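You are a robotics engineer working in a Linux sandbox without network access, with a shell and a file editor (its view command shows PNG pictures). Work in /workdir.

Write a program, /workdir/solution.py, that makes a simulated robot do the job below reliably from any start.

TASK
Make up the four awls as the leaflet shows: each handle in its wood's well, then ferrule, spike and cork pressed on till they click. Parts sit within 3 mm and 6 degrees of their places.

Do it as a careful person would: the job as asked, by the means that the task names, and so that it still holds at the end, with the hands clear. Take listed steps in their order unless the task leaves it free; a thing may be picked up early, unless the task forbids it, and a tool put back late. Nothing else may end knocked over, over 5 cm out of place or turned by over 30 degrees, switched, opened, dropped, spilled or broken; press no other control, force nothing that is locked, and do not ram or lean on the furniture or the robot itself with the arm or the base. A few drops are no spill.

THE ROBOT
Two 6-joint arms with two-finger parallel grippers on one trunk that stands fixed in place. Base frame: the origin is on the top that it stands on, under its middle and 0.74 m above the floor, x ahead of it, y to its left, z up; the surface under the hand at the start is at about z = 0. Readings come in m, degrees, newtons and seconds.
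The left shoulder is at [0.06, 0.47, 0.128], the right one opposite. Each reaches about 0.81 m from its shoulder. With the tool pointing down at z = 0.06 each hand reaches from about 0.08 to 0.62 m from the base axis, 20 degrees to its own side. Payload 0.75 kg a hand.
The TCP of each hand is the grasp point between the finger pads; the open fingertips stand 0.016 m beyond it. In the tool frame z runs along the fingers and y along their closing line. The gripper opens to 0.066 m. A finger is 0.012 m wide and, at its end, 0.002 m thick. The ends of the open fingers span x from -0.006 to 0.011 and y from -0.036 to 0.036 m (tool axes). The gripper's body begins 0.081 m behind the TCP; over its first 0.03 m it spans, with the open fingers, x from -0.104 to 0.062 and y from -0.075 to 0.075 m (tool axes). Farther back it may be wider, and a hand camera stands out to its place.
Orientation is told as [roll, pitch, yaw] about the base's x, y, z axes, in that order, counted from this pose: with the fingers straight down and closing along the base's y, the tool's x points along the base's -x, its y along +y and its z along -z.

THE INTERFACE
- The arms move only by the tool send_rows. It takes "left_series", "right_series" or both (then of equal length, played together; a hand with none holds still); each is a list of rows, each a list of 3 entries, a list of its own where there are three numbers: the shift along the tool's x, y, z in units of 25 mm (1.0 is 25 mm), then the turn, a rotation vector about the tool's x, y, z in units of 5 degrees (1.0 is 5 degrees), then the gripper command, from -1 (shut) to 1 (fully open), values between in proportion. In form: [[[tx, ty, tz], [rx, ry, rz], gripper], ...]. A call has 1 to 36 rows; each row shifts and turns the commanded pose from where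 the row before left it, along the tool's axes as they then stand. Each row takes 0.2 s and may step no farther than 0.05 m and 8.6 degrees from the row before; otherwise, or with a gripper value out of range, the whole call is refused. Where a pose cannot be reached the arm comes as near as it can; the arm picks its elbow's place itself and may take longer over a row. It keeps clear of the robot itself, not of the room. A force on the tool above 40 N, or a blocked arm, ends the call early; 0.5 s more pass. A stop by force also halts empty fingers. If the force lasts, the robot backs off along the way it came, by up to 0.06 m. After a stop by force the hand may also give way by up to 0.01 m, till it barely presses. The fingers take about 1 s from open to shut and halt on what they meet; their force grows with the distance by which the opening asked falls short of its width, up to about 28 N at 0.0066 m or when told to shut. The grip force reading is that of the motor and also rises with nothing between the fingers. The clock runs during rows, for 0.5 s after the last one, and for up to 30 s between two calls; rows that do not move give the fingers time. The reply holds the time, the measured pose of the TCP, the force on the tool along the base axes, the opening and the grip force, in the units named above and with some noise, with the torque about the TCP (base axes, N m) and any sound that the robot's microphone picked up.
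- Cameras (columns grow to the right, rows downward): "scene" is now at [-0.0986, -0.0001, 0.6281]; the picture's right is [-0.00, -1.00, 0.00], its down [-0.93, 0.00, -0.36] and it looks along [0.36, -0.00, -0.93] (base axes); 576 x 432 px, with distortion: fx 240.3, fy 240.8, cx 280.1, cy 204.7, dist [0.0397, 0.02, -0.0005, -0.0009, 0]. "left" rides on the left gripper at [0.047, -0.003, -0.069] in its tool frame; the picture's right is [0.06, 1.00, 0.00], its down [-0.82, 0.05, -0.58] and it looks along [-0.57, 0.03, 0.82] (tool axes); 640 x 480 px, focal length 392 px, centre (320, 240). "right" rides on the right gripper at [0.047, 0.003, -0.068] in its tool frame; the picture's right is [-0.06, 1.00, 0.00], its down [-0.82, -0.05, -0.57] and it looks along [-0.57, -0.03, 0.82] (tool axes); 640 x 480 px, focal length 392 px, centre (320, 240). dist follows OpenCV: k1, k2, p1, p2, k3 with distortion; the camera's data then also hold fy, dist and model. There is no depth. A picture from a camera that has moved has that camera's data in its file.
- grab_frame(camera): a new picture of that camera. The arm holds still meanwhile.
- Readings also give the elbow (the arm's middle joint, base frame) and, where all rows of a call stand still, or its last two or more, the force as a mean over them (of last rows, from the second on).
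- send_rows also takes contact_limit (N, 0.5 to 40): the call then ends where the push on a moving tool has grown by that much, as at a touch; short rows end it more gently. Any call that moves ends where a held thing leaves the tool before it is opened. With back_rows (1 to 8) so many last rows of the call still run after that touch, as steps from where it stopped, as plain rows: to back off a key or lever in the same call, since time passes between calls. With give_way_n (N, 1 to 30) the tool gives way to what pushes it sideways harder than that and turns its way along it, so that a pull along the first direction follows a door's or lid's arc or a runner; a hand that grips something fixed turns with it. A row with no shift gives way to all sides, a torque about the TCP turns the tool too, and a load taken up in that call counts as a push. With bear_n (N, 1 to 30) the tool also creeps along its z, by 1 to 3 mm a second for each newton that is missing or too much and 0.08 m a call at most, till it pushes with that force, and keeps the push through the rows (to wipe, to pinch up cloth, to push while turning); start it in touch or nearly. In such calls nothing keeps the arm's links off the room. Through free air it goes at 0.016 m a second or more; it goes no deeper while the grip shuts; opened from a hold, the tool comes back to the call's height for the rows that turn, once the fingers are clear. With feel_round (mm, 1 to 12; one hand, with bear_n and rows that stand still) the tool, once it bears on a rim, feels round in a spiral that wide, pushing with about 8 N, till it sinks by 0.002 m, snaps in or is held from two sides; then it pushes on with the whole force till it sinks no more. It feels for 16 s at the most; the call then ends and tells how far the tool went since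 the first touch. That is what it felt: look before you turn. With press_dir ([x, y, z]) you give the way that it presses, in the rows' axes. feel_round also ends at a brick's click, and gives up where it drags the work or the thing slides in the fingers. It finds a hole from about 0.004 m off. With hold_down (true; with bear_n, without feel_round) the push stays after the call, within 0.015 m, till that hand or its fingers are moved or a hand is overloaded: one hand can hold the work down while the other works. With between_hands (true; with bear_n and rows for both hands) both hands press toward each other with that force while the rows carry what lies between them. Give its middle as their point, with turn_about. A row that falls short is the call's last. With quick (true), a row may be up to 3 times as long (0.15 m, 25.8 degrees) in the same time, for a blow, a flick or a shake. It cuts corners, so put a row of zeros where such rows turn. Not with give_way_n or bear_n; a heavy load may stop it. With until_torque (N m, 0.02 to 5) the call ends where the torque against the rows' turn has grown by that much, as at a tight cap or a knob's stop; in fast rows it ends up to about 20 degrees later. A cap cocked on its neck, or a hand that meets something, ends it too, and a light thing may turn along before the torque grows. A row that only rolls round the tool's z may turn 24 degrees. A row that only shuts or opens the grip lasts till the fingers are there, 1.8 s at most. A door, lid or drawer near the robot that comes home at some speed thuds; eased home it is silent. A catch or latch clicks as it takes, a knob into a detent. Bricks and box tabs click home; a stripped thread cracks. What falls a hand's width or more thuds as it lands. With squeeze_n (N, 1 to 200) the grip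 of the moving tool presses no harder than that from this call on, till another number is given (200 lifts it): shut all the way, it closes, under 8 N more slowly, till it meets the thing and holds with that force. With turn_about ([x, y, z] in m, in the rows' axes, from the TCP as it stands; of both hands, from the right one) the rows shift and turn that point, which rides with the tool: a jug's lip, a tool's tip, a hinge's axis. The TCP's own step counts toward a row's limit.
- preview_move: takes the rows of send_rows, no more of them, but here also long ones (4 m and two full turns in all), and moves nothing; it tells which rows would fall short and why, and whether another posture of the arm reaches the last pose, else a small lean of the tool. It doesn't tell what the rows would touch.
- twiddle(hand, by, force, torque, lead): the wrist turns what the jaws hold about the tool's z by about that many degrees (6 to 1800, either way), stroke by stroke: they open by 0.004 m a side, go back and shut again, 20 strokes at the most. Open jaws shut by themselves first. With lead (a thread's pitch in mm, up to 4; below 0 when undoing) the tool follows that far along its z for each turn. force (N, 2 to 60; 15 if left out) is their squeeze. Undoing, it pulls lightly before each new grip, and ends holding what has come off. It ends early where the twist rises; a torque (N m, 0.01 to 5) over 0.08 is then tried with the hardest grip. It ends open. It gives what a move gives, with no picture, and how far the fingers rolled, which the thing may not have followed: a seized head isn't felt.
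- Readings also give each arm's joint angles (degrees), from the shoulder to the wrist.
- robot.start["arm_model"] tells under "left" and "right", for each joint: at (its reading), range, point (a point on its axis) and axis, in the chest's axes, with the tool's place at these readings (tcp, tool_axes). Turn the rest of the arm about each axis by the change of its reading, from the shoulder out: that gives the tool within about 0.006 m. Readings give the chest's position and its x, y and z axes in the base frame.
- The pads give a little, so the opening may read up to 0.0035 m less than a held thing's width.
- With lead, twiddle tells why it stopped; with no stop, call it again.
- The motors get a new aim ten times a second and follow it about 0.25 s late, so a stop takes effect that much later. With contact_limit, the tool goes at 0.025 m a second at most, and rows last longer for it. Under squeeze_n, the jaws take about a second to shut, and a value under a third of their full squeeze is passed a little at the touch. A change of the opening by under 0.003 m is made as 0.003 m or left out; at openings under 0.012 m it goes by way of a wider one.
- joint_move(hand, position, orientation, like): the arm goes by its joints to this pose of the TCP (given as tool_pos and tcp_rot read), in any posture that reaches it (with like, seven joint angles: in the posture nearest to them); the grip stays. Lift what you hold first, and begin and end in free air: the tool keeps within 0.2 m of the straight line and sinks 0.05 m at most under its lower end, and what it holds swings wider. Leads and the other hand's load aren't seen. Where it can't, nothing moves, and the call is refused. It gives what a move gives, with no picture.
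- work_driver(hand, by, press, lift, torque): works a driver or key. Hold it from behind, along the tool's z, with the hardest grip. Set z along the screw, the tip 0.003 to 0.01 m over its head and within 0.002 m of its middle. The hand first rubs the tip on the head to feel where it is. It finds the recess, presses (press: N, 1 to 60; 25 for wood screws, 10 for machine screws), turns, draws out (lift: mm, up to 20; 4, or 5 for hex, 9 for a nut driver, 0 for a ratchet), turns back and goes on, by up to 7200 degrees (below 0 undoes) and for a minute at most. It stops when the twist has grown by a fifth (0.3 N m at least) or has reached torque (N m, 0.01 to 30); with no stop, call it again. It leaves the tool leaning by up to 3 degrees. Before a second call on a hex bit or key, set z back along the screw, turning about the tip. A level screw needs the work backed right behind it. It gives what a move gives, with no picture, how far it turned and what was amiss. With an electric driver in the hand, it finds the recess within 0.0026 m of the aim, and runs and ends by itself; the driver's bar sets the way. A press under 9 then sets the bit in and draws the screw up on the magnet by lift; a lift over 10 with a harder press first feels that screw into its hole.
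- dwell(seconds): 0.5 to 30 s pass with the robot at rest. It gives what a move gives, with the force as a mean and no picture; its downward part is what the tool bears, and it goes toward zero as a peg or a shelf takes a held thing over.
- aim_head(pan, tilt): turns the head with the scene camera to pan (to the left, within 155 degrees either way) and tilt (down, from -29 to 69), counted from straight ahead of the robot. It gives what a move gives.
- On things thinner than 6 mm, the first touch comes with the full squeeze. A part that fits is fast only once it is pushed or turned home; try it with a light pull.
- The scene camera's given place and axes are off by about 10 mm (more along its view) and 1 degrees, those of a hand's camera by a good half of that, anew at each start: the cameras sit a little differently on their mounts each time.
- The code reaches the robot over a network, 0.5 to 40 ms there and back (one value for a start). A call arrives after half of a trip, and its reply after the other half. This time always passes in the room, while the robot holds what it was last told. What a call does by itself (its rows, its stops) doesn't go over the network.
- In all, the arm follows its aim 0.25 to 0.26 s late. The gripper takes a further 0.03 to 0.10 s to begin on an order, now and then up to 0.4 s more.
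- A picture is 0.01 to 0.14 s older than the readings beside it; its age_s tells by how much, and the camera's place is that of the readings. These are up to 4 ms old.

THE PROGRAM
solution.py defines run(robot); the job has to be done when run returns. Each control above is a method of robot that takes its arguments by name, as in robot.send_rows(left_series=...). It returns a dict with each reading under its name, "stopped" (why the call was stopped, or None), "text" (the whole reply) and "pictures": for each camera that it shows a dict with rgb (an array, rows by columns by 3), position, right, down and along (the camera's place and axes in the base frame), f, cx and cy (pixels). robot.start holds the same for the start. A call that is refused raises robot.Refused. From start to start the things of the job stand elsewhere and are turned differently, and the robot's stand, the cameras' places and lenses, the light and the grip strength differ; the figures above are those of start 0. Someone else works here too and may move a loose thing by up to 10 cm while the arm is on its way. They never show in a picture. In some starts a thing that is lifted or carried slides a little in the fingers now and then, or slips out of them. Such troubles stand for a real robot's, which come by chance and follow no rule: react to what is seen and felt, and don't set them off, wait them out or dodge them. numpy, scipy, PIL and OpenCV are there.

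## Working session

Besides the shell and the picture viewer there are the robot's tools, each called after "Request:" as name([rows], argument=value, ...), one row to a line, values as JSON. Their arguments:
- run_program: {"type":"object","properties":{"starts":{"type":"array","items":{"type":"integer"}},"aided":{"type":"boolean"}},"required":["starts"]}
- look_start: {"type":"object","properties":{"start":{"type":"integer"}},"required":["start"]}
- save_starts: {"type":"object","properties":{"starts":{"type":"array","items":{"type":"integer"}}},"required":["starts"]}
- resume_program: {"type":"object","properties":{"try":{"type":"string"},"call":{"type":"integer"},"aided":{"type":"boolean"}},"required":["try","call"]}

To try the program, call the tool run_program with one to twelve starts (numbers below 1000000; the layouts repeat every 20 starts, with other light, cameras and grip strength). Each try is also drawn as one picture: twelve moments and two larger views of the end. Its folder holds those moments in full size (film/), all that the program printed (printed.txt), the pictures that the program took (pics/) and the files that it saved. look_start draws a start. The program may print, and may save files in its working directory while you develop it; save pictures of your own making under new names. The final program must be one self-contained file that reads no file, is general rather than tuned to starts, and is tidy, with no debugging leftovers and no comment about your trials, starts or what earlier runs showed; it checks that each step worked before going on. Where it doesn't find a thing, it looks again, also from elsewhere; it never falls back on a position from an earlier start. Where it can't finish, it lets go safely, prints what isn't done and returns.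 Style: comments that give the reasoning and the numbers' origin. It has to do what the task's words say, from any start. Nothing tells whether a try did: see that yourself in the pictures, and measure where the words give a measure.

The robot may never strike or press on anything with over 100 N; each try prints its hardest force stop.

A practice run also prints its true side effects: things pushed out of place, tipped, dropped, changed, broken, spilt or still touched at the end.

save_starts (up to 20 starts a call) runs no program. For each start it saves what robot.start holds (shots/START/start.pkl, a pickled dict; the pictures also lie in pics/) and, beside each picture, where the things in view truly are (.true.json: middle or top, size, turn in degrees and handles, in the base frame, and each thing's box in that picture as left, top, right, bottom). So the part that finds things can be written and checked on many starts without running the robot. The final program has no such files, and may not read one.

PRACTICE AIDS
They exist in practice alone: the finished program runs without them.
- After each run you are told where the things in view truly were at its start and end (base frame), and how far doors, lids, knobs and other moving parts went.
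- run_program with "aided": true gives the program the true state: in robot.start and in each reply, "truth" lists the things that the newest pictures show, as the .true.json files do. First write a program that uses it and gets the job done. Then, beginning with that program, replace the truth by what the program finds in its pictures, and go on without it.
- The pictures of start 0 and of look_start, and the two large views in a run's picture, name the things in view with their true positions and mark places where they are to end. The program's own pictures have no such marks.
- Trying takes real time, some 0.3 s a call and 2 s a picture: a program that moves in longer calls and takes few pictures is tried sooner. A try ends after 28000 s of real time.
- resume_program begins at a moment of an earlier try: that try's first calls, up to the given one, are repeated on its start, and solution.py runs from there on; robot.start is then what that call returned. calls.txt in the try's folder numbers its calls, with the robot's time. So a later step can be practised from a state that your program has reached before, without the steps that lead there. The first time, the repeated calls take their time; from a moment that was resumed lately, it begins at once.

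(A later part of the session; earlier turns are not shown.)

```bash
cd /workdir && cat src/c_*.py
```

```text
# ---------------------------------------------------------------- shapes

def segment(a, b, count, lo=0.05, hi=0.95):
    """Points along a line, and its direction at each."""
    a, b = np.array(a, float), np.array(b, float)
    return a + np.linspace(lo, hi, count)[:, None] * (b - a), np.tile(unit(b - a), (count, 1))


def circle(centre, radius, count):
    a = (np.arange(count) + 0.5) * 2 * np.pi / count
    return centre + radius * np.c_[np.cos(a), np.sin(a), 0 * a], np.c_[-np.sin(a), np.cos(a), 0 * a]


class Convex:
    """A convex solid that can hide things and be run into."""

    def __init__(self, corners):
        self.corners = np.asarray(corners, float)
        self.planes = np.unique(ConvexHull(corners).equations.round(7), axis=0)

    def distance(self, points):
        """Exact before a face, too small off an edge, and so on the safe side."""
        return np.max([points @ plane[:3] + plane[3] for plane in self.planes], axis=0)

    def hides(self, eye, points):
        start = self.planes[:, :3] @ eye + self.planes[:, 3]
        rate = (points - eye) @ self.planes[:, :3].T
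        t = -start / np.where(np.abs(rate) < 1e-12, 1e-12, rate)
        enter = np.where(rate < 0, t, 0).max(1)
        return np.maximum(enter, 0) < np.minimum(np.where(rate >= 0, t, 1).min(1), 0.995)


class Turned:
    """A part that is round about its z. The profile lists (radius, z) in mm from the middle of
    the foot outward, up and back in; a third entry marks a sharp edge that shows as a line."""

    def __init__(self, profile):
        self.profile = np.array([p[:2] for p in profile]) * MM
        self.sharp = [i for i, p in enumerate(profile) if len(p) > 2]
        self.radius, self.height = self.profile.max(0)
        step = np.roll(self.profile, -1, 0) - self.profile
        self.normals = unit(np.c_[step[:, 1], -step[:, 0]])
        self.spacing = 0.9 * MM if self.radius < 10 * MM else 1.3 * MM
        at, normal = [], []
        for i, length in enumerate(np.linalg.norm(step, axis=1)):
            if self.normals[i, 0] > 0.05:
                count = max(1, round(length / self.spacing))
                at += [self.profile[i] + step[i] * (k + 0.5) / count for k in range(count)]
                normal += [self.normals[i]] * count
        self.flank, self.flank_normals = np.array(at), np.array(normal)
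        rings = np.array([circle([0, 0, z], r, 14)[0] for r, z in self.profile])
        self.pieces = [np.vstack(rings[i:i + 2]) for i in np.flatnonzero(self.normals[:, 0] > 0.05)]
        # The section as a picture, 0.1 mm a cell, for testing lines of sight.
        self.section = np.zeros((int(self.height * 1e4) + 4, int(self.radius * 1e4) + 4), np.uint8)
        cv2.fillPoly(self.section, [np.round(self.profile * 1e4 + [0, 1]).astype(np.int32)], 1)
        self.section = cv2.erode(self.section, np.ones((3, 3), np.uint8))

    def outline(self, eye):
        """Edge points as seen from the eye: places, normals of their planes of sight (outward),
        and the colour step expected across them (none: anything may lie behind)."""
        reach, bearing = np.hypot(eye[0], eye[1]), np.arctan2(eye[1], eye[0])
        (r, z), (nr, nz) = self.flank.T, self.flank_normals.T
        cos = (r - nz * (eye[2] - z) / nr) / reach
        points, normals = [], []
        for side in (1, -1):
            a = bearing + side * np.arccos(np.clip(cos, -1, 1))
            points.append(np.c_[r * np.cos(a), r * np.sin(a), z][np.abs(cos) < 1])
            normals.append(np.c_[nr * np.cos(a), nr * np.sin(a), nz][np.abs(cos) < 1])
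        for i, (r, z) in enumerate(self.profile):
            if r < 0.5 * MM:
                continue
            ring, along = circle([0, 0, z], r, max(12, int(2 * np.pi * r / self.spacing)))
            faces = [np.c_[ring[:, :2] / r * n[0], np.full(len(ring), n[1])] for n in self.normals[[i - 1, i]]]
            seen = [((eye - ring) * n).sum(1) > 0 for n in faces]
            keep = seen[0] | seen[1] if i in self.sharp else seen[0] ^ seen[1]
            normal = unit(np.cross(ring - eye, along))
            normal *= np.sign((normal * (faces[0] + faces[1])).sum(1))[:, None]
            points.append(ring[keep])
            normals.append(normal[keep])
        points, normals = np.vstack(points), np.vstack(normals)
        keep = ~self.hides(eye, points + 0.15 * MM * normals)
        return points[keep], normals[keep], np.zeros((keep.sum(), 3))

    def hides(self, eye, points):
        ray = points - eye
        flat = (ray[:, :2] ** 2).sum(1) + 1e-12
        nearest = -(ray[:, :2] @ eye[:2]) / flat
        half = np.sqrt(np.maximum(self.radius ** 2 - eye[:2] @ eye[:2] + nearest ** 2 * flat, 0) / flat)
        ends = np.sort((np.array([0, self.height]) - eye[2]) / (ray[:, 2:] + 1e-12), axis=1)
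        lo = np.maximum(np.maximum(nearest - half, ends[:, 0]), 0)
        hi = np.minimum(np.minimum(nearest + half, ends[:, 1]), 0.996)
        near = np.flatnonzero(hi > lo)
        t = lo[near, None] + (hi - lo)[near, None] * np.linspace(0, 1, 40)
        x = eye + t[..., None] * ray[near, None]
        row = np.clip(np.round(x[..., 2] * 1e4 + 1).astype(int), 0, self.section.shape[0] - 1)
        col = np.clip(np.round(np.hypot(x[..., 0], x[..., 1]) * 1e4).astype(int), 0, self.section.shape[1] - 1)
        hidden = np.zeros(len(points), bool)
        hidden[near] = self.section[row, col].any(1)
        return hidden


class Compound:
    """A shape made of convex solids."""

    def __init__(self, solids):
        self.solids, self.pieces = solids, [solid.corners for solid in solids]

    def hides(self, eye, points):
        return np.any([solid.hides(eye, points) for solid in self.solids], axis=0)


class Edged(Compound):
    """A shape with fixed edges. Each runs so that, seen from outside, the colour step given with
    it (red, green, blue) is met on crossing it from left to right."""

    def __init__(self, edges, solids):
        super().__init__(solids)
        self.points, self.along = (np.vstack([e[0][k] for e in edges]) for k in (0, 1))
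        self.steps = np.vstack([np.tile(unit(np.array(e[1], float)), (len(e[0][0]), 1)) for e in edges])

    def outline(self, eye):
        return self.points, unit(np.cross(self.points - eye, self.along)), self.steps


def box_corners(lo, hi):
    return np.array([[x, y, z] for x in (lo[0], hi[0]) for y in (lo[1], hi[1]) for z in (lo[2], hi[2])])


def rectangle(lo, hi, z, spacing):
    corners = [(lo[0], lo[1], z), (hi[0], lo[1], z), (hi[0], hi[1], z), (lo[0], hi[1], z)]
    return [segment(a, b, max(3, int(np.linalg.norm(np.subtract(a, b)) / spacing)), 0.08, 0.92)
            for a, b in zip(corners, corners[1:] + corners[:1])]


# The rack, measured in pictures. Its origin is on its top, in the middle of the row of wells; x
# points away from the labels.
RACK_HEIGHT = 0.034
RACK_LO, RACK_HI = np.array([-0.046, -0.1446]), np.array([0.0295, 0.1446])
WELLS = np.array([[0, y, 0] for y in (0.096, 0.032, -0.032, -0.096)])
LABEL_AT, LABEL_HALF = np.array([-0.034, 0]), np.array([0.00653, 0.02903])


def rack_shape():
    edges = [(side, (-1, -0.3, 0)) for side in rectangle(RACK_LO, RACK_HI, 0, 0.005)[:3]]
    for well in WELLS:
        middle = well[:2] + LABEL_AT
        edges += [(side, (0, -0.3, -1)) for side in rectangle(middle - LABEL_HALF, middle + LABEL_HALF, 0.0002, 0.003)]
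        edges.append((circle(well, 0.01875, 32), (1, 1, 0.5)))
    return Edged(edges, [Convex(box_corners([*RACK_LO, -RACK_HEIGHT], [*RACK_HI, -0.0005]))])


def finger_shape(opening):
    """Both fingers in the tool's frame. The corners (mm, y from the pad) were triangulated in the
    hand cameras' pictures: the fingers meet at their tips and spread behind them."""
    near, far, outer = (9.0, 0.04, 16.1), (-0.9, -0.11, 15.8), (9.0, 1.57, 16.1)
    far_back, outer_back = (-18.1, 4.74, -31.0), (15.8, 16.5, -18.0)
    tip = [near, far, outer, (-0.9, 1.6, 15.8), (-25, 6.7, -50), (-25, 28, -50), (22.2, 6.7, -50), (22.2, 30.5, -50)]
    root = box_corners((-27, 8, -81), (24, 45, -42))
    edges, solids = [], []
    for side in (1, -1):
        def place(p):
            return ((np.array(p) + [-1.0, 0, 0.4]) * MM + [0, opening / 2, 0]) * [1, side, 1]
        for a, b, count, lo, hi in ((near, far, 10, 0.1, 0.9), (far, far_back, 30, 0.03, 1), (outer_back, outer, 30, 0, 0.97)):
            points, along = segment(place(a), place(b), count, lo, hi)
            edges.append(((points, along * side), (1, 1, 1)))
        solids += [Convex(place(tip)), Convex(place(root))]
    return Edged(edges, solids)


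RACK = rack_shape()

# The loose block that the spikes stand in, and the leaflet's folded card, measured like the rack.
# The block's origin is under its middle; the leaflet's is in the middle of its front foot.
BLOCK_HALF, BLOCK_HEIGHT = np.array([0.025, 0.08]), 0.028
BLOCK_HOLES = np.array([[0, y, 0.006] for y in (0.06, 0.02, -0.02, -0.06)])
BLOCK = Edged([(side, (-1, -0.3, 0)) for side in rectangle(-BLOCK_HALF, BLOCK_HALF, BLOCK_HEIGHT, 0.003)],
              [Convex(box_corners([*-BLOCK_HALF, 0], [*BLOCK_HALF, BLOCK_HEIGHT - 0.0005]))])
LEAFLET = Edged([(segment(a, b, count), (-1, 0, 0)) for a, b, count in (((0.02, 0.2, 0.062), (0, 0.2, 0.007), 20),
                                                                        ((0, 0.2, 0.007), (0, -0.2, 0.007), 50),
                                                                        ((0, -0.2, 0.007), (0.02, -0.2, 0.062), 20))],
                [Convex([(x, y, z) for x, z in ((-0.006, 0), (0.0965, 0.28), (0.2, 0)) for y in (-0.22, 0.22)])])
# The window behind the leaflet, and the neighbours' leaflets to either side. The origin is under the
# leaflet's front foot, in line with the rack.
WALLS = Compound([Convex(box_corners(*ends)) for ends in (((0.21, -1, -0.1), (0.6, 1, 1)), ((-0.1, 0.7, 0), (0.3, 1, 0.3)),
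                                                          ((-0.1, -1, 0), (0.3, -0.7, 0.3)))])

# The parts' profiles were fitted to their outlines in close pictures.
HANDLE = Turned([(0, 0), (12.5, 0), (15.7, 1.6), (16.9, 6), (17, 20), (17, 29), (16.4, 34), (12.8, 44), (10, 53),
                 (10.2, 57), (11.4, 62), (11.1, 64), (10.6, 66), (6.25, 66), (6.25, 79), (5.5, 80), (3.5, 80),
                 (2.65, 79, "sharp"), (2.65, 56), (0, 56)])
FERRULE = Turned([(7.1, 0), (8.05, 0), (8.42, 0.3), (8.42, 13.7), (8.05, 14), (7.1, 14), (6.7, 13.5), (6.6, 0.5)])
SPIKE = Turned([(0, 0), (2, 0), (2.5, 0.5), (2.5, 66), (1.9, 78), (0.4, 92), (0, 92)])
CORK = Turned([(0, 15), (2.7, 15), (2.7, 1.2), (3.8, 0, "sharp"), (8.1, 0, "sharp"), (8.7, 1.2), (7.5, 22.7), (6.7, 24), (0, 24)])


# ---------------------------------------------------------------- pictures and fitting

class Body:
    """A shape at a pose. With a parent, the pose is in the parent's frame and rides along."""

    def __init__(self, shape, T, parent=None):
        self.shape, self.T, self.parent = shape, T, parent

    @property
    def world(self):
        return self.T if self.parent is None else self.parent.world @ self.T

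    @world.setter
    def world(self, T):
        self.T = T if self.parent is None else inverse(self.parent.world) @ T

    def rides_on(self, other):
        return self is other or (self.parent is not None and self.parent.rides_on(other))

    def hides(self, eye, points):
        back = inverse(self.world)
        return self.shape.hides(apply(back, eye), apply(back, points))


def camera_pose(shot):
    return pose(shot["position"], nearest_rotation(np.transpose([shot["right"], shot["down"], shot["along"]])))


class Picture:
    """A picture, freed of lens distortion, and the body that is its camera."""

    def __init__(self, shot, camera):
        self.camera, self.f = camera, shot["f"]
        self.centre = np.array([shot["cx"], shot["cy"]]) - 0.5  # pixel middles have whole numbers
        rgb = np.ascontiguousarray(shot["rgb"])
        if "dist" in shot:
            lens, plain = (np.array([[self.f, 0, self.centre[0]], [0, fy, self.centre[1]], [0, 0, 1]])
                           for fy in (shot["fy"], self.f))
            rgb = cv2.undistort(rgb, lens, np.asarray(shot["dist"], float), None, plain)
        self.rgb = rgb.astype(np.float32)
        self.size = np.array(rgb.shape[1::-1])

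    @property
    def eye(self):
        return self.camera.world[:3, 3]

    def project(self, points):
        """Pixels and depths of points in the world."""
        x = apply(inverse(self.camera.world), points)
        return x[..., :2] / np.maximum(x[..., 2:], 1e-3) * self.f + self.centre, x[..., 2]

    def rays(self, pixels):
        xy = (np.asarray(pixels, float) - self.centre) / self.f
        return np.concatenate([xy, np.ones_like(xy[..., :1])], -1) @ self.camera.world[:3, :3].T

    def on_level(self, pixels, z):
        rays = self.rays(pixels)
        return self.eye + rays * (z - self.eye[2]) / rays[..., 2:]

    def inside(self, pixels, border=4):
        return ((pixels > border) & (pixels < self.size - 1 - border)).all(-1)

    def sample(self, pixels, image=None):
        pixels = pixels.astype(np.float32)
        return cv2.remap(self.rgb if image is None else image, pixels[..., 0], pixels[..., 1],
                         cv2.INTER_LINEAR, borderMode=cv2.BORDER_REPLICATE)

    def silhouette(self, shape, T, corner, size):
        """A mask of the shape at this pose, in a window of the picture."""
        mask = np.zeros(size[::-1], np.uint8)
        for piece in shape.pieces:
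            pixels = np.round((self.project(apply(T, piece))[0] - corner) * 16).astype(np.int32)
            cv2.fillConvexPoly(mask, cv2.convexHull(pixels), 1, shift=4)
        return mask

    def outline(self, body, blockers):
        """The body's edge points in view: world places, pixels, normals in the picture, the pixels
        that each moves along its normal for a shift in the world, and the colour steps."""
        T = body.world
        points, normals, steps = body.shape.outline(apply(inverse(T), self.eye))
        points, normals = apply(T, points), normals @ T[:3, :3].T
        pixels, depth = self.project(points)
        keep = self.inside(pixels) & (depth > 0.02)
        for other in blockers:
            if other is not body and keep.any():
                # An edge within 2 pixels of something nearer is as good as hidden.
                aside = normals[keep] * (2 * depth[keep, None] / self.f)
                keep[keep] = ~(other.hides(self.eye, points[keep] + aside) | other.hides(self.eye, points[keep] - aside))
        flat = (normals @ self.camera.world[:3, :3])[:, :2]
        gain = normals * (self.f / (np.maximum(depth, 1e-3) * (np.linalg.norm(flat, axis=1) + 1e-9)))[:, None]
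        return points[keep], pixels[keep], unit(flat)[keep], gain[keep], steps[keep]

    def edges(self, pixels, normals, steps, reach):
        """How far along each normal the edge lies, and its contrast against the local brightness."""
        s = np.arange(-2 * round(reach) - 5, 2 * round(reach) + 6) / 2
        line = pixels[:, None] + s[:, None] * normals[:, None]
        along = np.c_[-normals[:, 1], normals[:, 0]][:, None]
        cut = sum(self.sample(line + k * along) for k in (-1, 0, 1)) / 3
        slope = 2 * gaussian_filter1d(cut, 1.4, axis=1, order=1)
        known = steps.any(1)[:, None]
        rise = np.where(known, np.einsum("nkc,nc->nk", slope, steps), np.linalg.norm(slope, axis=2))
        contrast = rise / (gaussian_filter1d(cut.mean(2), 4, axis=1) + 20)
        peak = (rise[:, 4:-4] >= rise[:, 3:-5]) & (rise[:, 4:-4] > rise[:, 5:-3])
        # Beyond a clear contrast, nearness counts for more than strength.
        merit = np.where(peak, np.tanh(contrast[:, 4:-4] / 0.12), 0) * np.exp(-0.5 * (s[4:-4] / (0.8 * reach)) ** 2)
        k, i = merit.argmax(1) + 4, np.arange(len(pixels))
        a, b, c = rise[i, k - 1], rise[i, k], rise[i, k + 1]
        offset = s[k] + 0.5 * np.clip(0.5 * (a - c) / np.minimum(a - 2 * b + c, -1e-6), -1, 1)
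        return offset, np.where(merit.max(1) > 0, contrast[i, k], 0)

    def gradients(self, blur):
        smooth = np.log(cv2.GaussianBlur(self.rgb, (0, 0), blur) + 20)
        return np.stack([cv2.Sobel(smooth, cv2.CV_32F, *d) / 8 for d in ((1, 0), (0, 1))], 2) * blur

    def search(self, body, blockers, reach, variants=(None,), blur=1.5):
        """Slides the body's outline over the picture, for each of some poses of it. Returns the
        best score (0 to 1) and the world pose that goes with it."""
        field, kept, best = self.gradients(blur), body.T, (-1.0, body.world)
        stride = max(1, int(blur))
        grid = np.arange(-(int(reach) // stride), int(reach) // stride + 1) * stride
        shifts = np.stack(np.meshgrid(grid, grid), -1).reshape(-1, 2)
        for variant in variants:
            if variant is not None:
                body.world = variant
            points, pixels, normals, _, steps = self.outline(body, blockers)
            if len(points) >= 12:
                pick = np.linspace(0, len(points) - 1, min(len(points), 120)).astype(int)
                at = np.clip(np.round(pixels[pick]).astype(int) + shifts[:, None], 0, self.size - 1)
                slope = field[at[..., 1], at[..., 0]]
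                nx, ny = normals[pick].T[:, :, None].astype(np.float32)
                across = slope[..., 0, :] * nx + slope[..., 1, :] * ny
                if steps.any():
                    rise = (across * steps[pick].astype(np.float32)).sum(2)
                else:
                    lengthwise = slope[..., 1, :] * nx - slope[..., 0, :] * ny
                    rise = np.linalg.norm(across, axis=2) - np.linalg.norm(lengthwise, axis=2)
                score = np.tanh(rise / 0.08).mean(1) * (1 - 0.15 * (shifts ** 2).sum(1) / (reach ** 2 + 1))
                if score.max() > best[0]:
                    middle, depth = self.project(points.mean(0))
                    moved = (self.rays(middle + shifts[score.argmax()]) - self.rays(middle)) * depth
                    best = score.max(), shifted(body.world, moved)
            body.T = kept
        return best


def carry(offset):
    """Turns a twist about one point into the same motion about a point that lies offset from it."""
    A = np.eye(6)
    A[:3, 3:] = np.cross(np.eye(3), offset).T
    return A


def spread(shift, tilt, axes=np.eye(3), pivot=np.zeros(3)):
    """Inverse covariance of a body's twist, from standard deviations (mm, degrees) along these axes
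    that hold for a pivot, given as an offset from the body's origin."""
    info = np.zeros((6, 6))
    info[:3, :3] = axes @ np.diag(1 / (np.broadcast_to(shift, 3) * MM) ** 2) @ axes.T
    info[3:, 3:] = axes @ np.diag(1 / (np.broadcast_to(tilt, 3) * DEG) ** 2) @ axes.T
    return carry(pivot).T @ info @ carry(pivot)


# Of an outline's points: the share and the number that lie on an edge, and how exactly (0 to 1).
Quality = namedtuple("Quality", "share count closeness")


def fit(views, free, blockers, reaches=(6, 4, 3, 2, 2)):
    """Moves bodies until their outlines lie on the edges in the pictures.

    views: (picture, body) pairs. free: (body, expected world pose, inverse covariance) for each
    body that may move, hands included. Returns the quality of each view, and the covariance of all the twists."""
    bodies = [body for body, _, _ in free]
    expected = [T if body.parent is None else inverse(body.parent.world) @ T for body, T, _ in free]
    size = 6 * len(free)
    swell = np.zeros(len(views))  # blur and gloss make an outline look a little fat or thin
    for reach in reaches:
        prior = np.diag(np.r_[np.zeros(size), np.full(len(views), 1 / 0.2 ** 2)])
        pull = np.r_[np.zeros(size), -swell]
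        for k, (body, _, info) in enumerate(free):
            prior[6 * k:6 * k + 6, 6 * k:6 * k + 6] = info
            goal = expected[k] if body.parent is None else body.parent.world @ expected[k]
            pull[6 * k:6 * k + 6] = twist_to(body.world, goal)
        rows, misses, weights, quality = [np.zeros((0, len(pull)))], [[]], [[]], []
        for v, (picture, body) in enumerate(views):
            points, pixels, normals, gain, steps = picture.outline(body, blockers)
            if len(points) < 6:
                quality.append(Quality(0.0, 0, 0.0))
                continue
            miss, contrast = picture.edges(pixels + swell[v] * normals, normals, steps, reach)
            J = np.zeros((len(points), len(pull)))
            J[:, size + v] = 1
            for k, mover in enumerate(bodies):
                sign = int(body.rides_on(mover)) - int(picture.camera.rides_on(mover))
                if sign:
                    J[:, 6 * k:6 * k + 6] = sign * np.c_[gain, np.cross(points - mover.world[:3, 3], gain)]
            found = (contrast > 0.025) & (np.abs(miss) < 1.0)
            quality.append(Quality(found.mean(), found.sum(), (found * np.exp(-(miss / 0.7) ** 2)).mean()))
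            rows.append(J)
            misses.append(miss)
            # Neighbouring points err alike, so a view counts as some 50 of 0.35 pixel at most.
            weights.append(np.clip((contrast - 0.015) / 0.05, 0, 1) * min(1, 50 / len(points)) / 0.35 ** 2)
        J, miss, weight = np.vstack(rows), np.concatenate(misses), np.concatenate(weights)
        step = np.zeros(len(pull))
        for width in reach * np.array([1.0, 0.6, 0.4, 0.25, 0.25]):
            w = weight / (1 + ((miss - J @ step) / width) ** 2) ** 2
            normal = prior + J.T @ (J * w[:, None])
            step = np.linalg.solve(normal, prior @ pull + J.T @ (w * miss))
        moved = [nudged(body.world, step[6 * k:6 * k + 6]) for k, body in enumerate(bodies)]
        moved = [T if body.parent is None else inverse(body.parent.world) @ T for body, T in zip(bodies, moved)]
        for body, T in zip(bodies, moved):
            body.T = T
        swell += step[size:]
    return quality, np.linalg.inv(normal)[:size, :size]
```

```bash
cd /workdir && cat src/d_*.py
```

```text
# ---------------------------------------------------------------- calibration and arm motion

class Calibration:
    """A Kalman filter for what the readings get wrong. Per arm it holds an offset for each joint and
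    a small twist of the tool, and then the place and turn of the rack, which is screwed down and so
    serves as the target in every picture that shows it."""

    # The hand is said to be 2 to 6 degrees off; most of that is in the wrist.
    ARM_DOUBT = np.r_[np.radians([1.2, 0.5, 0.6, 3, 2.5, 2.5]), [0.5 * MM] * 3, [0.35 * DEG] * 3]
    RACK_DOUBT = np.r_[0.02, 0.02, 0.001, 2 * DEG]
    # What constant offsets leave unexplained in a single posture.
    POSTURE_DOUBT = np.r_[[0.4 * MM] * 3, [0.12 * DEG] * 3]

    def __init__(self):
        self.x = np.r_[np.zeros(26), RACK_HEIGHT, 0]
        self.P = np.diag(np.r_[self.ARM_DOUBT, self.ARM_DOUBT, self.RACK_DOUBT] ** 2)
        self.rack = Body(RACK, np.eye(4))

    def place_rack(self, T):
        self.x[[24, 25, 27]] = *T[:2, 3], azimuth_of(T[:3, 0])
        self.rack.T = pose(self.x[24:27], about(Z, self.x[27]))

    def update(self, arm, picture, blockers):
        """Fits the rack in a hand's picture and learns from it. Tells whether the rack was seen."""
        rack, hand = self.rack.T, arm.hand.T
        arm_to_rack = carry(rack[:3, 3] - hand[:3, 3])
        H = np.zeros((6, 28))
        H[:3, 24:27], H[5, 27] = np.eye(3), 1
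        H[:, arm.slot] = -arm_to_rack @ np.c_[arm.chain.jacobian(arm.q + arm.errors[:6], hand[:3, 3]), np.kron(np.eye(2), hand[:3, :3])]
        S = H @ self.P @ H.T + arm_to_rack @ np.diag(self.POSTURE_DOUBT ** 2) @ arm_to_rack.T
        seen, reaches = Body(RACK, rack), (7, 5, 3, 2, 2)
        if np.sqrt(S.diagonal()[:3].max()) > 2 * MM:
            ray = unit(rack[:3, 3] - picture.eye)
            guesses = [nudged(rack, np.r_[ray * depth * MM, 0, 0, yaw * DEG]) for depth in (-15, 0, 15) for yaw in (-4, 0, 4)]
            seen.T, reaches = picture.search(seen, blockers, 70, guesses, blur=4)[1], (14, 10) + reaches
        [quality], C = fit([(picture, seen)], [(seen, rack, np.linalg.inv(S))], blockers, reaches)
        miss = twist_to(rack, seen.T)
        if quality.share < 0.75 or quality.count < 60:
            return False
        K = self.P @ H.T @ np.linalg.inv(S)
        self.x += K @ miss
        self.P -= K @ (S - C) @ K.T
        self.rack.T = pose(self.x[24:27], about(Z, self.x[27]))
        # What remains belongs to this posture: the hand takes it up until it next travels.
        arm.correct(self.rack.T @ inverse(seen.T) @ hand)
        return True


class Arm:
    """One arm. Angles (q) are as the motors read them; poses are where the hand truly is."""

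    # The wrist keeps 22 degrees from its singularity. Beyond 74 degrees toward the other shoulder
    # the upper arm meets the trunk, and with the elbow bent by less than 26 the height is unsteady.
    LOW, HIGH = np.radians([[-74, -50, 26, -165, 22, -165], [100, 70, 145, 165, 120, 165]])
    # How far the command leads each joint while that turns up or down (friction and weight). These
    # are first guesses; every free move measures them anew.
    LEAD = np.radians([[0.15, -0.2, 0.1, 0.15, 0.15, 0.15], [-0.15, -2.0, -0.85, -0.15, -0.2, -0.15]])
    STIFFNESS = np.array([43, 265, 227, 78, 37, 10.4])  # of the joints, N m per radian
    WIDEST = 0.066

    def __init__(self, robot, side, calibration):
        self.robot, self.side, self.calibration = robot, side, calibration
        self.outward = 1 if side == "left" else -1
        self.slot = slice(0, 12) if side == "left" else slice(12, 24)
        self.chain = Chain(robot.start["arm_model"][side], np.array(robot.start["chest position"]))
        self.hand, self.local, self.held = Body(None, np.eye(4)), np.eye(4), None
        self.lead, self.grip, self.in_step, self.clicks = self.LEAD.copy(), 1.0, False, 0
        self.take(robot.start)
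        self.aim, self.sent = self.chain.forward(self.q), self.q
        self.mount = inverse(self.aim) @ camera_pose(robot.start["pictures"][side])
        self.camera = Body(None, self.mount, self.hand)

    # ---- where it is

    @property
    def errors(self):
        return self.calibration.x[self.slot]

    @property
    def tool(self):
        return pose(self.errors[6:9], turn(self.errors[9:])) @ self.local

    def pose_at(self, q):
        return self.chain.forward(q + self.errors[:6]) @ self.tool

    def solve(self, T):
        return self.chain.solve(T @ inverse(self.tool)) - self.errors[:6]

    def spare(self, q):
        """How far the angles are inside their limits; below zero, they are outside."""
        q = q * [self.outward, 1, 1, 1, 1, 1]
        return np.minimum(q - self.LOW, self.HIGH - q)

    def correct(self, T):
        """Takes T as the hand's true pose in this posture; None goes back to the calibration."""
        self.local = np.eye(4)
        if T is not None:
            self.local = inverse(self.pose_at(self.q)) @ T
        self.hand.T = self.pose_at(self.q)

    def take(self, reply):
        R = Rotation.from_euler("xyz", reply[self.side + "_tcp_rot"], degrees=True).as_matrix() @ attitude(0, 0)
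        self.q = self.chain.solve(pose(reply[self.side + "_tool_pos"], R))
        self.opening = reply[self.side + "_opening"]
        self.clicks += "snap" in str(reply.get("heard"))
        self.hand.T, self.hand.shape = self.pose_at(self.q), finger_shape(self.opening)

    def picture(self):
        shot = self.robot.grab_frame(camera=self.side)["pictures"][self.side]
        self.q = self.chain.solve(camera_pose(shot) @ inverse(self.mount))  # the joints creep between calls
        self.hand.T = self.pose_at(self.q)
        return Picture(shot, self.camera)

    def find_fingers(self, picture):
        """Shifts the camera on its mount until the fingers are where the picture shows them."""
        fingers = Body(self.hand.shape, self.hand.T)
        self.camera.T = self.mount
        ray = unit(fingers.T[:3, 3] - picture.eye)
        seen = picture.search(fingers, [], 110, [shifted(fingers.T, ray * k * MM) for k in range(-30, 31, 2)], blur=3)[1]
        self.camera.world = self.hand.T @ inverse(seen) @ self.camera.world
        [quality], _ = fit([(picture, self.hand)], [(self.camera, self.hand.T @ self.mount, spread(6, 0.4))], [], (8, 5, 3, 2, 2))
        return quality.share > 0.8

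    # ---- how it moves

    def send(self, commands, **options):
        """One row for each set of commanded angles. A stop or a row that falls short is a setback."""
        for first in range(0, len(commands), 36):
            rows, aim = [], self.aim
            for T in self.chain.forward(np.array(commands[first:first + 36])):
                step = (twist_to(aim, T).reshape(2, 3) @ aim[:3, :3] / [[0.025], [5 * DEG]]).round(7)
                rows.append([*step.tolist(), self.grip])
                aim = T
            reply = self.robot.send_rows(**{self.side + "_series": rows}, **options)
            self.take(reply)
            if reply["stopped"] or "out of reach" in reply["text"]:
                self.aim, self.sent, self.in_step = self.chain.forward(self.q), self.q, False
                raise Setback(reply["stopped"] or "a pose was out of reach")
            self.aim = aim
        self.sent = commands[-1]

    def leverage(self, q):
        """The shoulder's load, and its friction with it, grows as the arm reaches out."""
        scale = np.ones(6)
        scale[1] = (length((self.chain.frames(q)[2] - self.chain.shoulder)[:2]) + 0.1) / 0.5
        return scale

    def follow(self, path, free=True, fine=False):
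        """Goes through these angles. Each joint is led by its friction while it moves. At the end the
        command returns to the middle of the friction's band, where the joint does not creep on."""
        begin, commands, way = self.q, [], np.zeros(6)
        for before, q in zip([begin, *path], path):
            way = np.where(np.abs(q - before) > 0.004 * DEG, np.sign(q - before), way)
            commands.append(q + self.leverage(q) * (self.lead.mean(0) + way * (self.lead[0] - self.lead[1]) / 2))
        edge, rest = commands[-1], path[-1] + self.leverage(path[-1]) * self.lead.mean(0)
        commands = np.array(commands + [edge, edge, rest])
        if fine:  # the robot ignores steps of about a millimetre, unless the tool also turns a little
            commands[-3::-2, 5] -= 1 * DEG
        self.send(commands)
        moved = np.flatnonzero((self.q - begin) * way > 0.3 * DEG) if free else []
        for j in moved:
            row = int(way[j] < 0)
            self.lead[row, j] += 0.6 * ((edge - self.q)[j] / self.leverage(self.q)[j] - self.lead[row, j])

    def swing(self, corners):
        """Straight lines in joint space, in rows of at most 30 mm and 6 degrees, halting at each corner."""
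        path = []
        for a, b in zip([self.q, *corners], corners):
            T = self.chain.forward(np.linspace(a, b, 21))
            steps = np.array([length(twist_to(A, B).reshape(2, 3)) for A, B in zip(T, T[1:])])
            rows = int(20 * (steps / [0.03, 6 * DEG]).max()) + 2
            path += [*np.linspace(a, b, rows + 1)[1:], b]
        self.follow(path[:-1])

    def slide(self, goal, free=True, step=0.008):
        """A straight line to a pose, or by a shift."""
        begin = self.hand.T
        twist = np.r_[goal, 0, 0, 0] if np.ndim(goal) == 1 else twist_to(begin, goal)
        rows = int(max(length(twist[:3]) / step, length(twist[3:]) / (4 * DEG))) + 2
        path = self.solve(np.array([nudged(begin, twist * k / rows) for k in range(1, rows + 1)]))
        if self.spare(path[-1]).min() < min(-8 * DEG, self.spare(self.q).min() - 2 * DEG):
            raise Setback("a pose was beyond the joints' limits")
        self.follow(path, free, fine=True)

    def nudge(self, point, shift, joints, free=True):
        """Shifts a point that rides with the hand by a few joints only; friction holds the others."""
        J = self.chain.jacobian(self.q + self.errors[:6], point)[:3]
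        step = np.zeros(6)
        step[joints] = np.linalg.lstsq(J[:, joints], shift, rcond=None)[0]
        self.follow(self.q + step * np.linspace(0, 1, 3 + int(length(shift) / 0.003))[1:, None], free, fine=True)

    def press(self, point, force, depth):
        """Pushes down with a point that rides with the hand, 3 N more at each step, until there is a click,
        the force is reached or the hand has sunk by depth. Sideways drift is steered against."""
        begin, clicks, hold, grip = self.sent, self.clicks, self.hand.T, apply(inverse(self.hand.T), point)
        rock = np.r_[np.zeros(5), 1.5 * DEG]  # makes the robot take small steps, as in follow
        self.sent = self.q + self.leverage(self.q) * np.where(self.chain.jacobian(self.q, point)[2] < 0, *self.lead)
        self.sent[[0, 3, 5]] = begin[[0, 3, 5]]
        for _ in range(round(force / 3)):
            now = apply(self.hand.T, grip)
            J = self.chain.jacobian(self.q + self.errors[:6], now)
            drift = (point - now) * [1, 1, 0]
            drift = np.r_[unit(drift) * max(0, length(drift) - 0.4 * MM), 0.5 * twist_to(self.hand.T, hold)[3:]]
            step = J[:3].T @ (-3 * UP) / self.STIFFNESS + 0.7 * np.linalg.solve(J, drift)
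            self.send([self.sent + step / 2 + rock, self.sent + step, self.sent + step + rock, self.sent + step])
            note('press', 3 * (_ + 1), (apply(self.hand.T, grip) - point) / MM, self.robot.last[self.side + '_force'], self.opening, self.clicks > clicks)  #D
            if self.clicks > clicks or point[2] - apply(self.hand.T, grip)[2] > depth:
                break
        self.send(np.linspace(self.sent, self.q + self.leverage(self.q) * self.lead.mean(0), 5)[1:])
        return self.clicks > clicks

    def set_opening(self, width, wait=True):
        self.grip = float(np.clip(2 * width / self.WIDEST - 1, -1, 1))
        if wait:
            self.send([self.sent] * 3)

    def get_in_step(self):
        """Rows count from the commanded pose, which is not told; a joint move sets it to a known one."""
        self.sent = self.q + self.leverage(self.q) * self.lead.mean(0)
        self.aim = self.chain.forward(self.sent)
        angles = Rotation.from_matrix(self.aim[:3, :3] @ attitude(0, 0)).as_euler("xyz", degrees=True)
        self.take(self.robot.joint_move(hand=self.side, position=self.aim[:3, 3].tolist(), orientation=angles.tolist()))
        self.in_step = True
```

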